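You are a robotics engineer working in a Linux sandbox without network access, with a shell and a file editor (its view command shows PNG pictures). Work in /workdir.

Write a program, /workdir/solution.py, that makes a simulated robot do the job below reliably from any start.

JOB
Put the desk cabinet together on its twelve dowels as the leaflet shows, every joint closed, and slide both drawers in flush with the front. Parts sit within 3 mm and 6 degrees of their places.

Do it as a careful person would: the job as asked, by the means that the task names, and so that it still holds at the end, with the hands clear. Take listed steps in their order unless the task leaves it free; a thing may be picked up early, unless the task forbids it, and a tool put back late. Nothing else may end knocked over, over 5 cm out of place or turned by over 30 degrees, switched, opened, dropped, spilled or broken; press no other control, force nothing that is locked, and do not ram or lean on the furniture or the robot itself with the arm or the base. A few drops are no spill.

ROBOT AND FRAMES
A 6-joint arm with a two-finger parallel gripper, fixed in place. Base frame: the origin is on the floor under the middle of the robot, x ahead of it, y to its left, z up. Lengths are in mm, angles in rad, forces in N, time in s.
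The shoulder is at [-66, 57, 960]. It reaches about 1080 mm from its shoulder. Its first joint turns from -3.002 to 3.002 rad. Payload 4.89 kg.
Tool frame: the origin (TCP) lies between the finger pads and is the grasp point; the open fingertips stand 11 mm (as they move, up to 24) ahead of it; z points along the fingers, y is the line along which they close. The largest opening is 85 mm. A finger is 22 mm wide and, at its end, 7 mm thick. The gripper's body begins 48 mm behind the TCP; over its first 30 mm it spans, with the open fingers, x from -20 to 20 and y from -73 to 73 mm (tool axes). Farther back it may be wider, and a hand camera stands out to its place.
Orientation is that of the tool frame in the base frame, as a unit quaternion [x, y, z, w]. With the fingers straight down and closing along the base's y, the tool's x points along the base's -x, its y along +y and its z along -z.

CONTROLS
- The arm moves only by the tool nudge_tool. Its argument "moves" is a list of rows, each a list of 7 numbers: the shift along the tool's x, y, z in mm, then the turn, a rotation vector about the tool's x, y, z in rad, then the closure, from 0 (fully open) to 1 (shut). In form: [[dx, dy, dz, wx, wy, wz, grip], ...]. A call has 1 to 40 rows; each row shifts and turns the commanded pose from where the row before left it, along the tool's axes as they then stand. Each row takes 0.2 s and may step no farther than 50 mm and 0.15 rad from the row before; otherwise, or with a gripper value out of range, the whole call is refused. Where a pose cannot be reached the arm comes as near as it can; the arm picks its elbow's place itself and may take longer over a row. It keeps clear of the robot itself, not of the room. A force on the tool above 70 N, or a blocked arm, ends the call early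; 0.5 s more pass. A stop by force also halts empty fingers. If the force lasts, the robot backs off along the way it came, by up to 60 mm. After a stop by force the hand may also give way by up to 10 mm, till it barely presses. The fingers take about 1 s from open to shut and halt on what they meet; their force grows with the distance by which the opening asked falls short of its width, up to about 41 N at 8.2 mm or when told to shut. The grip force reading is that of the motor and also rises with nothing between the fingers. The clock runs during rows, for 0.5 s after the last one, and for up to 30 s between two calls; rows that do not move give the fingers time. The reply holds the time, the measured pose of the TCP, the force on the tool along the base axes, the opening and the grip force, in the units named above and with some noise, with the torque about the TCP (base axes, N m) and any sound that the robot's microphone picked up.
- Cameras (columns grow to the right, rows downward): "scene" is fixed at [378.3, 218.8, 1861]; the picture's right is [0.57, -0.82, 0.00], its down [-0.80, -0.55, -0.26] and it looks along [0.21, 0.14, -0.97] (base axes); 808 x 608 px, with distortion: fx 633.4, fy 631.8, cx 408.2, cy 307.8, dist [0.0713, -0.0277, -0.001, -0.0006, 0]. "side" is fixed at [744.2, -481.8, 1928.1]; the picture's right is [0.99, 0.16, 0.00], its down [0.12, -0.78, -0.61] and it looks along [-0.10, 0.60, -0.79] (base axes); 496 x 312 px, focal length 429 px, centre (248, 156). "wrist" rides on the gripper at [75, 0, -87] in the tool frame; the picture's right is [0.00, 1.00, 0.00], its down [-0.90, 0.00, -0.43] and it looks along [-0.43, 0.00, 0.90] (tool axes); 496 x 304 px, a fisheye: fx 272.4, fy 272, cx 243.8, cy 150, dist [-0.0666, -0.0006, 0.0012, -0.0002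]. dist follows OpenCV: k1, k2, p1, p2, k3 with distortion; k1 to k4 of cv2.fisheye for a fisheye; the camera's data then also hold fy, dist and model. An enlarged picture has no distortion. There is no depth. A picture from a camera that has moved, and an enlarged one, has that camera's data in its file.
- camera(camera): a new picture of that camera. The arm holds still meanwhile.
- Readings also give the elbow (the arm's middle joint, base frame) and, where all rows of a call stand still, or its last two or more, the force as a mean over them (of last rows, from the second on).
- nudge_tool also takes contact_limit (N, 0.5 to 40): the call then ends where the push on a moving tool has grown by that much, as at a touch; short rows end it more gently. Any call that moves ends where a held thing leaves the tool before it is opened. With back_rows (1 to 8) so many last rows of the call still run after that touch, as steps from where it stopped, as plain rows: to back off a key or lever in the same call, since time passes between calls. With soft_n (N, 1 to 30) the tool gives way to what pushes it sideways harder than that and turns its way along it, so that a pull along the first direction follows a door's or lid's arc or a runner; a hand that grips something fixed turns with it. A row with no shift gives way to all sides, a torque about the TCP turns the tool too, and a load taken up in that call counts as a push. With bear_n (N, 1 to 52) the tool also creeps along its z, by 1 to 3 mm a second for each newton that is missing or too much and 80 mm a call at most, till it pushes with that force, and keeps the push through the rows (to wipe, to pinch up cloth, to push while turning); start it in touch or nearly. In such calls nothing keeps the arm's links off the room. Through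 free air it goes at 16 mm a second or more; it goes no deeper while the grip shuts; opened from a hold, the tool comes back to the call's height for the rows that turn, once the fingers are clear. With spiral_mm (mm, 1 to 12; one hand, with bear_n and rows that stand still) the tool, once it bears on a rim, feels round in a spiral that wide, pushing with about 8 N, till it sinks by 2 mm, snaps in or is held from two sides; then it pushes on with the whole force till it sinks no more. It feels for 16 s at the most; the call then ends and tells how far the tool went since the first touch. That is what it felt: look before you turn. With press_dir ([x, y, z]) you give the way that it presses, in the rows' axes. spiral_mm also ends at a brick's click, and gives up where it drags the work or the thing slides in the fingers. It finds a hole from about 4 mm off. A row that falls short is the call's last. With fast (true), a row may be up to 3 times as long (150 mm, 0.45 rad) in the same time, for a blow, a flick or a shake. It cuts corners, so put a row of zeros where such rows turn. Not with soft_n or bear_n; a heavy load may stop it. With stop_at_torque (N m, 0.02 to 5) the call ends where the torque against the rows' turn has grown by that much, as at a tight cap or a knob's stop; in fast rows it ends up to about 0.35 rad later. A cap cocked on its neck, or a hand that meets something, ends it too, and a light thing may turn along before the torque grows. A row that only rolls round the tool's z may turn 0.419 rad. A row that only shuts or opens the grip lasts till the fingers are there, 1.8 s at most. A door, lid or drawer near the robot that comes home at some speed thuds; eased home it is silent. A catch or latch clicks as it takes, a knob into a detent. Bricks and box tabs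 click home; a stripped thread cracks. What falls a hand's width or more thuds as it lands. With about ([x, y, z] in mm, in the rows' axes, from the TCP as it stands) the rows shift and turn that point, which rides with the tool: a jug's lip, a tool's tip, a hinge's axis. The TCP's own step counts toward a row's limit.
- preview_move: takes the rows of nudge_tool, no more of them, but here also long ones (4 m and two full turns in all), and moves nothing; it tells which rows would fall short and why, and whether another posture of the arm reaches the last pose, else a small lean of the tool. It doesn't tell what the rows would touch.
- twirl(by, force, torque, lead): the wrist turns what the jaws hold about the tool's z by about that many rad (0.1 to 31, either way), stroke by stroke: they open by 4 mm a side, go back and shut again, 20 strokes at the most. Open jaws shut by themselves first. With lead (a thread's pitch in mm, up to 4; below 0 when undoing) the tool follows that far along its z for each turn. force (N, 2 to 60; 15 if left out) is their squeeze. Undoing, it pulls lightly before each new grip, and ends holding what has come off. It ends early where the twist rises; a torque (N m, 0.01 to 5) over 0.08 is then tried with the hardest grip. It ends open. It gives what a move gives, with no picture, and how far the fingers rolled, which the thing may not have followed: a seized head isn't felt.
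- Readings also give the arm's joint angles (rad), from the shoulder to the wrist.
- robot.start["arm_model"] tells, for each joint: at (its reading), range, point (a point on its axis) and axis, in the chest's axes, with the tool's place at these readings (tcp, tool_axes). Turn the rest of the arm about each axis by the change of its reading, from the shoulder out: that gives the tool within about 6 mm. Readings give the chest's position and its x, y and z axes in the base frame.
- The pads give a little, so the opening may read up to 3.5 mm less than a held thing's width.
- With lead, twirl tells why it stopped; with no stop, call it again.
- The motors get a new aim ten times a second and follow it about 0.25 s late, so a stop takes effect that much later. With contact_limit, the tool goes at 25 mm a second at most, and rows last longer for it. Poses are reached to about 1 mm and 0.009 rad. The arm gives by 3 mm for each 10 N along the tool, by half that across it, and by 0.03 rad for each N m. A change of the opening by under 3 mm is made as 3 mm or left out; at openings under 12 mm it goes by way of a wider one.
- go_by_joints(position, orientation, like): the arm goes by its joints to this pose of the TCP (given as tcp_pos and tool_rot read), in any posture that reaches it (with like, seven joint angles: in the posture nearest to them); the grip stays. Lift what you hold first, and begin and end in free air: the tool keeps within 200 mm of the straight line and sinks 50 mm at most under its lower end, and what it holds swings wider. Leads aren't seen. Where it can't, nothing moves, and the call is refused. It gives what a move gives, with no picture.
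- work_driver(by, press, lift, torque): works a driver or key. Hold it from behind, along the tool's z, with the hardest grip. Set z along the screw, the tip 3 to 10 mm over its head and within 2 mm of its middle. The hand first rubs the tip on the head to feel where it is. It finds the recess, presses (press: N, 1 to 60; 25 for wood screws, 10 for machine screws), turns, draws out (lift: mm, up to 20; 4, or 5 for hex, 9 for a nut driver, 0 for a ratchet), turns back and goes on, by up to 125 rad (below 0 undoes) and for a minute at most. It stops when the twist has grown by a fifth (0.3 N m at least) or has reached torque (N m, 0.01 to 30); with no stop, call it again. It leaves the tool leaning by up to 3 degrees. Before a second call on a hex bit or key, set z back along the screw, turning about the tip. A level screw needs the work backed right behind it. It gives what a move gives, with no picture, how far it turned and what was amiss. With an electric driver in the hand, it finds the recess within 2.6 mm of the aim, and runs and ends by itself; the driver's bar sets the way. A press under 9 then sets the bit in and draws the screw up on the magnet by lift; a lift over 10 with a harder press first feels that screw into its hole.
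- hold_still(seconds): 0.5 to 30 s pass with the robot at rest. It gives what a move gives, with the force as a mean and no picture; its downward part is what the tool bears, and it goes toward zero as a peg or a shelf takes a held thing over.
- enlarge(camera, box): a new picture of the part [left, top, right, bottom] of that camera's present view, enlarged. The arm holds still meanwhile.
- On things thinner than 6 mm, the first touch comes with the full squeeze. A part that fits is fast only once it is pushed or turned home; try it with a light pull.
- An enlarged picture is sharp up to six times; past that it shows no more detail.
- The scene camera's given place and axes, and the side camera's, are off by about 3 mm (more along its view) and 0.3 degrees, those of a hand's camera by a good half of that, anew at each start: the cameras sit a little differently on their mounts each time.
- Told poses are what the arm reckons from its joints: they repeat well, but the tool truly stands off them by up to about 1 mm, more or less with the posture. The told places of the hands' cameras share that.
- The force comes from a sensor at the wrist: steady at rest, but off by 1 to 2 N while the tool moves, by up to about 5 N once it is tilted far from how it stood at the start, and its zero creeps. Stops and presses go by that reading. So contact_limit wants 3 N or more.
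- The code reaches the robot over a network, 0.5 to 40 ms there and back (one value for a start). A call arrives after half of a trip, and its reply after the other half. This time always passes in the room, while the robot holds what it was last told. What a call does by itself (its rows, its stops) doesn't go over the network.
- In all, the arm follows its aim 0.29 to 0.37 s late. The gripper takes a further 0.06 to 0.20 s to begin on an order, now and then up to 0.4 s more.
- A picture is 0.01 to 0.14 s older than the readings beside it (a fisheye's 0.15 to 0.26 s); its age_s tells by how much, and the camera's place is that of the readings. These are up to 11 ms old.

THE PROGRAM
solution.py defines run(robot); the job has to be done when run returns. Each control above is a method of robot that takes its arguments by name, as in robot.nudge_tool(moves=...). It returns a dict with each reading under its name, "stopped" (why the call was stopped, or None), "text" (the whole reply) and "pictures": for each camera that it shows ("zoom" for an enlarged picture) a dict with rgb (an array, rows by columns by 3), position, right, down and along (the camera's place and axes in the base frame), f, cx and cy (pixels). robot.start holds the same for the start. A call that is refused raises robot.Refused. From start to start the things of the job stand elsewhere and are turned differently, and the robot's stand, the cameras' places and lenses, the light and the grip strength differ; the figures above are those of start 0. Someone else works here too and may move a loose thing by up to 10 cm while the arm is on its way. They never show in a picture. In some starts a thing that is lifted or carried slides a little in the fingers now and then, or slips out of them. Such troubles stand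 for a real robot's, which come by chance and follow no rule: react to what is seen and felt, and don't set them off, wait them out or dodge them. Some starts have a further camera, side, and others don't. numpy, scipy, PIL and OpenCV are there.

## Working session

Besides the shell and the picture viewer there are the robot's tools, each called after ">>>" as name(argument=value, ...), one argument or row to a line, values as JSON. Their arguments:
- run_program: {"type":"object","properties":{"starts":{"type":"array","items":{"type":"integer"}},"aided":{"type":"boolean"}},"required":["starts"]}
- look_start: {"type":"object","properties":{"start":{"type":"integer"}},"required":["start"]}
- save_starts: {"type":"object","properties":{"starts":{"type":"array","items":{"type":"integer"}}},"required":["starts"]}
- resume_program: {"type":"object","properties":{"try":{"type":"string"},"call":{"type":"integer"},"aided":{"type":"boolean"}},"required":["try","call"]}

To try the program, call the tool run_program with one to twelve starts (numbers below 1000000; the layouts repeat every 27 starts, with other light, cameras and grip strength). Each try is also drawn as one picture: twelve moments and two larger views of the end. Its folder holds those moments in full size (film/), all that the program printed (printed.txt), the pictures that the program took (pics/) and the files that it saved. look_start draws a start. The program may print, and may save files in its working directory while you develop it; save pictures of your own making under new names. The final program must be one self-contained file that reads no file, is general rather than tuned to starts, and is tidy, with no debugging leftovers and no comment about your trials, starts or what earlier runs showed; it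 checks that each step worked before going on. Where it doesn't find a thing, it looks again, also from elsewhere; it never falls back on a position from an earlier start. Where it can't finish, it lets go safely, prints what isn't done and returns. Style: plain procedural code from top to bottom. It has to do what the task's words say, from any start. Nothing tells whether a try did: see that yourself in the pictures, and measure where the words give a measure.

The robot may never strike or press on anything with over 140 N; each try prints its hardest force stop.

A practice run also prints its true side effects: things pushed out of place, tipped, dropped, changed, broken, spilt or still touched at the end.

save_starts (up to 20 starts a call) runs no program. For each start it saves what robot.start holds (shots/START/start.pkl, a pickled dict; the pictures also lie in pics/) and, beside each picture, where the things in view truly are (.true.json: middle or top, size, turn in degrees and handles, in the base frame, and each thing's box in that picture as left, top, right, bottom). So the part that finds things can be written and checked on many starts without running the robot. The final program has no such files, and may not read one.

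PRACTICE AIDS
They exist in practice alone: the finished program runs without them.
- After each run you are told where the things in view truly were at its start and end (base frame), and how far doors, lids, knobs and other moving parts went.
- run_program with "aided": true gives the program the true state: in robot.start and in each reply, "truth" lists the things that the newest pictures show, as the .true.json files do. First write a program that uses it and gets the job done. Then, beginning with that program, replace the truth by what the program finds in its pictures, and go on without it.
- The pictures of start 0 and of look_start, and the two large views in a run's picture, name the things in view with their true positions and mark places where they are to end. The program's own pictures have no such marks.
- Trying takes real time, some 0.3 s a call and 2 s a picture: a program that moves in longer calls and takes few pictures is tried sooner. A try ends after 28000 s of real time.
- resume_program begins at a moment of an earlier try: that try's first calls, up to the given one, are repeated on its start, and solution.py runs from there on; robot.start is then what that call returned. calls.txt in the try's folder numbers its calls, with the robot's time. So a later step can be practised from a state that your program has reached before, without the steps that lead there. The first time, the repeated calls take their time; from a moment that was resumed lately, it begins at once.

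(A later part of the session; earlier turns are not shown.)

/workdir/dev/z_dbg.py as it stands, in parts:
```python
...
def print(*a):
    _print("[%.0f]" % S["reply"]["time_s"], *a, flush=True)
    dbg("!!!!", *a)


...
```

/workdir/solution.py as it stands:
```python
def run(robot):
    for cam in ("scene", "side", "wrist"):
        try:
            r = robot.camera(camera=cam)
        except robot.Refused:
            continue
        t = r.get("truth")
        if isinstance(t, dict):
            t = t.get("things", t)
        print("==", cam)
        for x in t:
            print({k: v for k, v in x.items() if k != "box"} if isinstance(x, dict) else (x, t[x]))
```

>>> resume_program(
  try="063_start3018",
  call=795,
  aided=true,
)

```text
start 3018: the program ran to its end; ended at 1508 s after 3 calls; force stops 0; side effects: none; picture: runs/064_start3018/film.png
truly, at the start (base frame, mm): cabinet base middle [726.0, 447.0, 750.0], turned 128.0 degrees; beech dowel middle [397.0, 516.0, 762.0], turned -42.0 degrees; beech dowel middle [427.0, 489.0, 762.0], turned -42.0 degrees; beech dowel middle [456.0, 462.0, 762.0], turned -42.0 degrees; beech dowel middle [486.0, 435.0, 762.0], turned -42.0 degrees; beech dowel middle [424.0, 545.0, 762.0], turned -42.0 degrees; beech dowel middle [454.0, 518.0, 762.0], turned -42.0 degrees; beech dowel middle [483.0, 491.0, 762.0], turned -42.0 degrees; beech dowel middle [513.0, 464.0, 762.0], turned -42.0 degrees; beech dowel middle [451.0, 575.0, 762.0], turned -42.0 degrees; beech dowel middle [481.0, 548.0, 762.0], turned -42.0 degrees; beech dowel middle [510.0, 521.0, 762.0], turned -42.0 degrees; beech dowel middle [540.0, 494.0, 762.0], turned -42.0 degrees; cabinet upright middle [764.0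, 229.0, 770.0], turned 112.0 degrees; cabinet upright middle [621.0, 340.0, 770.0], turned 27.0 degrees; cabinet upright middle [842.0, 206.0, 770.0], turned -55.0 degrees
truly, at the end (base frame, mm): cabinet base middle [638.0, 355.0, 750.0], turned 128.0 degrees; cabinet upright middle [705.0, 270.0, 791.0], turned 128.0 degrees; cabinet upright middle [638.0, 354.0, 791.0], turned -52.0 degrees; cabinet upright middle [572.0, 440.0, 791.0], turned -52.0 degrees; thin back panel middle [631.0, 280.0, 786.0], turned -52.0 degrees; yellow drawer middle [687.0, 324.0, 790.0], turned 128.0 degrees; thin back panel middle [562.0, 364.0, 786.0], turned 128.0 degrees; teal drawer middle [621.0, 409.0, 790.0], turned 128.0 degrees; cabinet top middle [638.0, 354.0, 843.0], turned 128.0 degrees
 'yaw': -52.0, 'tilt': 1, 'foot_top_z': [748.0, 780.0]}
{'name': 'beech dowel', 'centre': [540.0, 415.0, 764.0], 'size': [10.0, 10.0, 32.0], 'yaw': -44.0, 'tilt': 3, 'foot_top_z': [748.0, 780.0]}
{'name': 'beech dowel', 'centre': [540.0, 415.0, 817.0], 'size': [10.0, 10.0, 32.0], 'yaw': -52.0, 'tilt': 2, 'foot_top_z': [801.0, 833.0]}
{'name': 'beech dowel', 'centre': [603.0, 464.0, 817.0], 'size': [10.0, 10.0, 32.0], 'yaw': -52.0, 'tilt': 2, 'foot_top_z': [801.0, 833.0]}
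{'name': 'cabinet upright', 'centre': [705.0, 270.0, 791.0], 'size': [18.0, 130.0, 60.0], 'yaw': 128.0, 'tilt': 0, 'foot_top_z': [761.0, 821.0]}
{'name': 'cabinet upright', 'centre': [638.0, 354.0, 791.0], 'size': [18.0, 130.0, 60.0], 'yaw': -52.0, 'tilt': 0, 'foot_top_z': [761.0, 821.0]}
{'name': 'cabinet upright', 'centre': [572.0, 440.0, 791.0], 'size': [18.0, 130.0, 60.0], 'yaw': -52.0, 'tilt': 0, 'foot_top_z': [761.0, 821.0]}
{'name': 'thin back panel', 'centre': [631.0, 280.0, 786.0], 'size': [89.0, 4.0, 68.0], 'yaw': -52.0, 'tilt': 176, 'foot_top_z': [752.0, 820.0]}
{'name': 'yellow drawer', 'centre': [687.0, 324.0, 790.0], 'size': [88.0, 135.0, 58.0], 'yaw': 128.0, 'tilt': 0, 'foot_top_z': [761.0, 819.0]}
== wrist
{'name': 'cabinet base', 'centre': [638.0, 355.0, 750.0], 'size': [234.0, 130.0, 21.0], 'yaw': 128.0, 'tilt': 0, 'foot_top_z': [740.0, 761.0]}
{'name': 'cabinet upright', 'centre': [705.0, 270.0, 791.0], 'size': [18.0, 130.0, 60.0], 'yaw': 128.0, 'tilt': 0, 'foot_top_z': [761.0, 821.0]}
{'name': 'cabinet upright', 'centre': [638.0, 354.0, 791.0], 'size': [18.0, 130.0, 60.0], 'yaw': -52.0, 'tilt': 0, 'foot_top_z': [761.0, 821.0]}
{'name': 'cabinet upright', 'centre': [572.0, 440.0, 791.0], 'size': [18.0, 130.0, 60.0], 'yaw': -52.0, 'tilt': 0, 'foot_top_z': [761.0, 821.0]}
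{'name': 'thin back panel', 'centre': [631.0, 280.0, 786.0], 'size': [89.0, 4.0, 68.0], 'yaw': -52.0, 'tilt': 176, 'foot_top_z': [752.0, 820.0]}
{'name': 'yellow drawer', 'centre': [687.0, 324.0, 790.0], 'size': [88.0, 135.0, 58.0], 'yaw': 128.0, 'tilt': 0, 'foot_top_z': [761.0, 819.0]}
{'name': 'thin back panel', 'centre': [562.0, 364.0, 786.0], 'size': [89.0, 4.0, 68.0], 'yaw': 128.0, 'tilt': 0, 'foot_top_z': [752.0, 820.0]}
{'name': 'teal drawer', 'centre': [621.0, 409.0, 790.0], 'size': [88.0, 135.0, 58.0], 'yaw': 128.0, 'tilt': 0, 'foot_top_z': [761.0, 819.0]}
{'name': 'cabinet top', 'centre': [638.0, 354.0, 843.0], 'size': [234.0, 130.0, 44.0], 'yaw': 128.0, 'tilt': 0, 'foot_top_z': [821.0, 865.0]}
```

```bash
cd /workdir && cp sol_061.py solution.py && cmp solution.py runs/063_start3018/solution.py && echo restored && cat runs/064_start3018/printed.txt
```

```text
restored
== scene
{'name': 'cabinet base', 'centre': [638.0, 355.0, 750.0], 'size': [234.0, 130.0, 21.0], 'yaw': 128.0, 'tilt': 0, 'foot_top_z': [740.0, 761.0]}
{'name': 'beech dowel', 'centre': [607.0, 330.0, 764.0], 'size': [10.0, 10.0, 32.0], 'yaw': -40.0, 'tilt': 2, 'foot_top_z': [748.0, 780.0]}
{'name': 'beech dowel', 'centre': [670.0, 379.0, 764.0], 'size': [10.0, 10.0, 32.0], 'yaw': -153.0, 'tilt': 2, 'foot_top_z': [748.0, 780.0]}
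{'name': 'beech dowel', 'centre': [737.0, 295.0, 764.0], 'size': [10.0, 10.0, 32.0], 'yaw': -74.0, 'tilt': 1, 'foot_top_z': [748.0, 780.0]}
{'name': 'beech dowel', 'centre': [674.0, 245.0, 764.0], 'size': [10.0, 10.0, 32.0], 'yaw': -52.0, 'tilt': 2, 'foot_top_z': [748.0, 780.0]}
{'name': 'beech dowel', 'centre': [674.0, 245.0, 817.0], 'size': [10.0, 10.0, 32.0], 'yaw': -84.0, 'tilt': 1, 'foot_top_z': [801.0, 833.0]}
{'name': 'beech dowel', 'centre': [737.0, 295.0, 817.0], 'size': [10.0, 10.0, 32.0], 'yaw': -51.0, 'tilt': 1, 'foot_top_z': [801.0, 833.0]}
{'name': 'beech dowel', 'centre': [603.0, 465.0, 764.0], 'size': [10.0, 10.0, 32.0], 'yaw': -52.0, 'tilt': 1, 'foot_top_z': [748.0, 780.0]}
{'name': 'beech dowel', 'centre': [540.0, 415.0, 764.0], 'size': [10.0, 10.0, 32.0], 'yaw': -44.0, 'tilt': 3, 'foot_top_z': [748.0, 780.0]}
{'name': 'beech dowel', 'centre': [540.0, 415.0, 817.0], 'size': [10.0, 10.0, 32.0], 'yaw': -52.0, 'tilt': 2, 'foot_top_z': [801.0, 833.0]}
{'name': 'beech dowel', 'centre': [603.0, 464.0, 817.0], 'size': [10.0, 10.0, 32.0], 'yaw': -52.0, 'tilt': 2, 'foot_top_z': [801.0, 833.0]}
{'name': 'cabinet upright', 'centre': [705.0, 270.0, 791.0], 'size': [18.0, 130.0, 60.0], 'yaw': 128.0, 'tilt': 0, 'foot_top_z': [761.0, 821.0]}
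{'name': 'cabinet upright', 'centre': [638.0, 354.0, 791.0], 'size': [18.0, 130.0, 60.0], 'yaw': -52.0, 'tilt': 0, 'foot_top_z': [761.0, 821.0]}
{'name': 'cabinet upright', 'centre': [572.0, 440.0, 791.0], 'size': [18.0, 130.0, 60.0], 'yaw': -52.0, 'tilt': 0, 'foot_top_z': [761.0, 821.0]}
{'name': 'thin back panel', 'centre': [631.0, 280.0, 786.0], 'size': [89.0, 4.0, 68.0], 'yaw': -52.0, 'tilt': 176, 'foot_top_z': [752.0, 820.0]}
{'name': 'yellow drawer', 'centre': [687.0, 324.0, 790.0], 'size': [88.0, 135.0, 58.0], 'yaw': 128.0, 'tilt': 0, 'foot_top_z': [761.0, 819.0]}
== side
{'name': 'cabinet base', 'centre': [638.0, 355.0, 750.0], 'size': [234.0, 130.0, 21.0], 'yaw': 128.0, 'tilt': 0, 'foot_top_z': [740.0, 761.0]}
{'name': 'beech dowel', 'centre': [607.0, 330.0, 764.0], 'size': [10.0, 10.0, 32.0], 'yaw': -40.0, 'tilt': 2, 'foot_top_z': [748.0, 780.0]}
{'name': 'beech dowel', 'centre': [670.0, 379.0, 764.0], 'size': [10.0, 10.0, 32.0], 'yaw': -153.0, 'tilt': 2, 'foot_top_z': [748.0, 780.0]}
{'name': 'beech dowel', 'centre': [737.0, 295.0, 764.0], 'size': [10.0, 10.0, 32.0], 'yaw': -74.0, 'tilt': 1, 'foot_top_z': [748.0, 780.0]}
{'name': 'beech dowel', 'centre': [674.0, 245.0, 764.0], 'size': [10.0, 10.0, 32.0], 'yaw': -52.0, 'tilt': 2, 'foot_top_z': [748.0, 780.0]}
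{'name': 'beech dowel', 'centre': [674.0, 245.0, 817.0], 'size': [10.0, 10.0, 32.0], 'yaw': -84.0, 'tilt': 1, 'foot_top_z': [801.0, 833.0]}
{'name': 'beech dowel', 'centre': [737.0, 295.0, 817.0], 'size': [10.0, 10.0, 32.0], 'yaw': -51.0, 'tilt': 1, 'foot_top_z': [801.0, 833.0]}
{'name': 'beech dowel', 'centre': [603.0, 465.0, 764.0], 'size': [10.0, 10.0, 32.0], 'yaw': -52.0, 'tilt': 1, 'foot_top_z': [748.0, 780.0]}
{'name': 'beech dowel', 'centre': [540.0, 415.0, 764.0], 'size': [10.0, 10.0, 32.0], 'yaw': -44.0, 'tilt': 3, 'foot_top_z': [748.0, 780.0]}
{'name': 'beech dowel', 'centre': [540.0, 415.0, 817.0], 'size': [10.0, 10.0, 32.0], 'yaw': -52.0, 'tilt': 2, 'foot_top_z': [801.0, 833.0]}
{'name': 'beech dowel', 'centre': [603.0, 464.0, 817.0], 'size': [10.0, 10.0, 32.0], 'yaw': -52.0, 'tilt': 2, 'foot_top_z': [801.0, 833.0]}
{'name': 'cabinet upright', 'centre': [705.0, 270.0, 791.0], 'size': [18.0, 130.0, 60.0], 'yaw': 128.0, 'tilt': 0, 'foot_top_z': [761.0, 821.0]}
{'name': 'cabinet upright', 'centre': [638.0, 354.0, 791.0], 'size': [18.0, 130.0, 60.0], 'yaw': -52.0, 'tilt': 0, 'foot_top_z': [761.0, 821.0]}
{'name': 'cabinet upright', 'centre': [572.0, 440.0, 791.0], 'size': [18.0, 130.0, 60.0], 'yaw': -52.0, 'tilt': 0, 'foot_top_z': [761.0, 821.0]}
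{'name': 'thin back panel', 'centre': [631.0, 280.0, 786.0], 'size': [89.0, 4.0, 68.0], 'yaw': -52.0, 'tilt': 176, 'foot_top_z': [752.0, 820.0]}
{'name': 'yellow drawer', 'centre': [687.0, 324.0, 790.0], 'size': [88.0, 135.0, 58.0], 'yaw': 128.0, 'tilt': 0, 'foot_top_z': [761.0, 819.0]}
== wrist
{'name': 'cabinet base', 'centre': [638.0, 355.0, 750.0], 'size': [234.0, 130.0, 21.0], 'yaw': 128.0, 'tilt': 0, 'foot_top_z': [740.0, 761.0]}
{'name': 'cabinet upright', 'centre': [705.0, 270.0, 791.0], 'size': [18.0, 130.0, 60.0], 'yaw': 128.0, 'tilt': 0, 'foot_top_z': [761.0, 821.0]}
{'name': 'cabinet upright', 'centre': [638.0, 354.0, 791.0], 'size': [18.0, 130.0, 60.0], 'yaw': -52.0, 'tilt': 0, 'foot_top_z': [761.0, 821.0]}
{'name': 'cabinet upright', 'centre': [572.0, 440.0, 791.0], 'size': [18.0, 130.0, 60.0], 'yaw': -52.0, 'tilt': 0, 'foot_top_z': [761.0, 821.0]}
{'name': 'thin back panel', 'centre': [631.0, 280.0, 786.0], 'size': [89.0, 4.0, 68.0], 'yaw': -52.0, 'tilt': 176, 'foot_top_z': [752.0, 820.0]}
{'name': 'yellow drawer', 'centre': [687.0, 324.0, 790.0], 'size': [88.0, 135.0, 58.0], 'yaw': 128.0, 'tilt': 0, 'foot_top_z': [761.0, 819.0]}
{'name': 'thin back panel', 'centre': [562.0, 364.0, 786.0], 'size': [89.0, 4.0, 68.0], 'yaw': 128.0, 'tilt': 0, 'foot_top_z': [752.0, 820.0]}
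{'name': 'teal drawer', 'centre': [621.0, 409.0, 790.0], 'size': [88.0, 135.0, 58.0], 'yaw': 128.0, 'tilt': 0, 'foot_top_z': [761.0, 819.0]}
{'name': 'cabinet top', 'centre': [638.0, 354.0, 843.0], 'size': [234.0, 130.0, 44.0], 'yaw': 128.0, 'tilt': 0, 'foot_top_z': [821.0, 865.0]}
```

```bash
cd /workdir && python3 - <<'E'
import numpy as np
rng=np.random.default_rng(0)
R=lambda a: np.array([[np.cos(a),-np.sin(a)],[np.sin(a),np.cos(a)]])
P=np.array([[607,330],[670,379],[737,295],[674,245],[603,465],[540,415],[705,270],[638,354],[572,440],[638,355]],float)
b=np.array([638.3,354.7]);a=np.radians(128)
Q=(P-b)@R(a); W=np.c_[np.round(Q[:,0]/108)*108,np.round(Q[:,1]/40)*40]
from scipy.optimize import least_squares
s=least_squares(lambda p:(W@R(p[2]).T+p[:2]-P).ravel(),[*b,a]);p=s.x
print(p[:2],np.degrees(p[2]),np.abs(s.fun).max())
for d in ([0,0],[.5,.5],[-.5,-.5],[.5,-.5],[-.5,.5]):
    print(d,((np.array([631,280])+d-p[:2])@R(p[2])-[-54,54.9]).round(2), ((np.array([562,364])+d-p[:2])@R(p[2])-[54,54.9]).round(2))
for t in (3.5,4,4.5): print(t, 0.2+(786-752.4-0)*np.sin(np.radians(t))-0.4, (786-761)*np.tan(np.radians(t))+0.3)
E
```

```text
[638.4 354.8] 128.18597692660785 0.7999999994786435
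[0, 0] [-0.22 -2.84] [ 0.46 -0.54]
[0.5, 0.5] [-0.13 -3.54] [ 0.55 -1.24]
[-0.5, -0.5] [-0.3  -2.14] [0.38 0.17]
[0.5, -0.5] [-0.92 -2.92] [-0.24 -0.62]
[-0.5, 0.5] [ 0.48 -2.76] [ 1.17 -0.45]
3.5 1.8512309283711925 1.8290655037621077
4 2.143817517802612 2.04817029858776
4.5 2.436225616455592 2.267542670615461
```

View /workdir/runs/063_start3018/film.png

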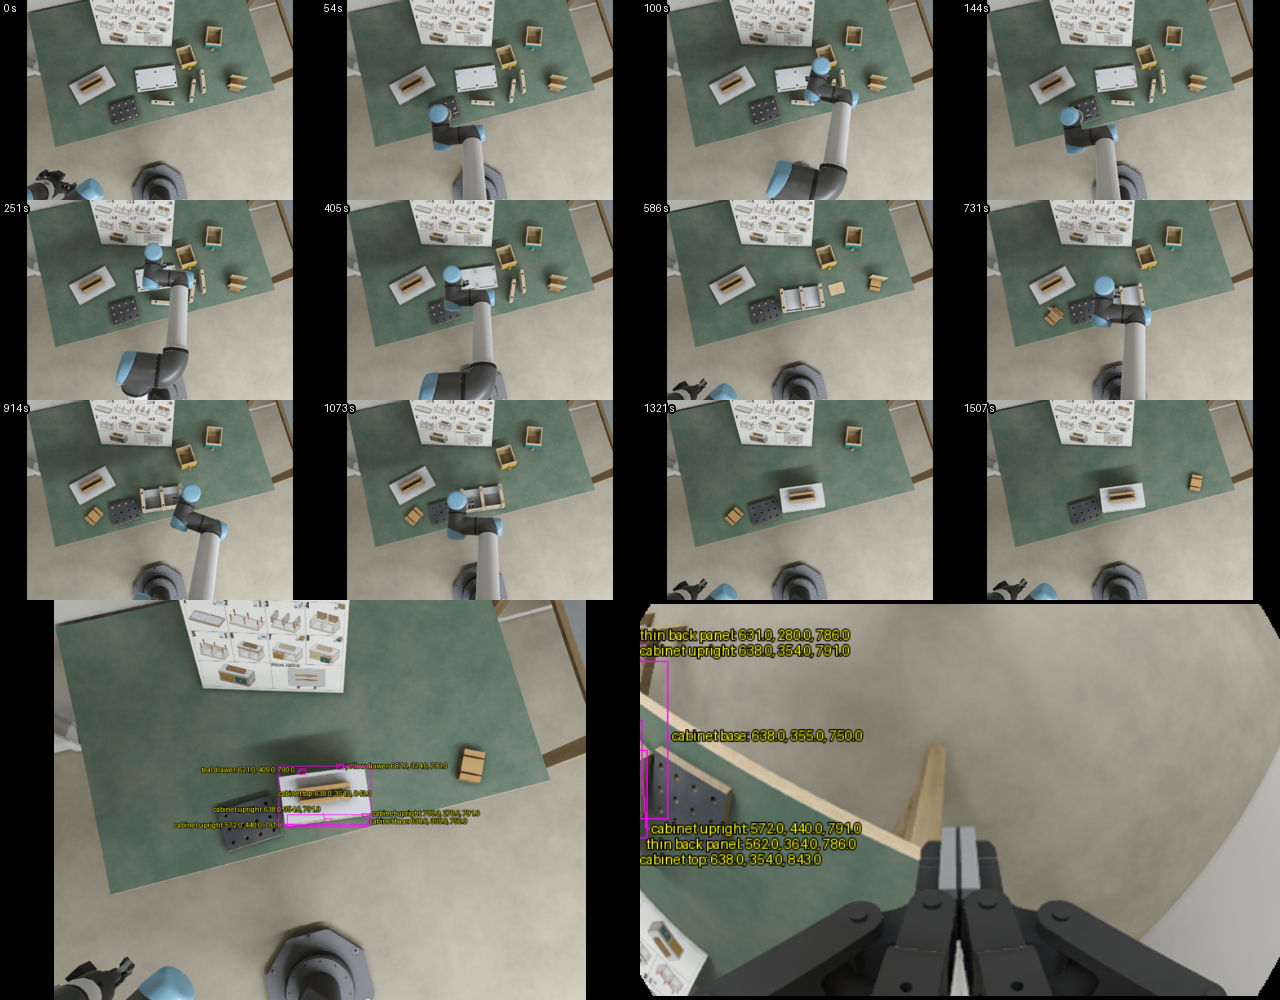

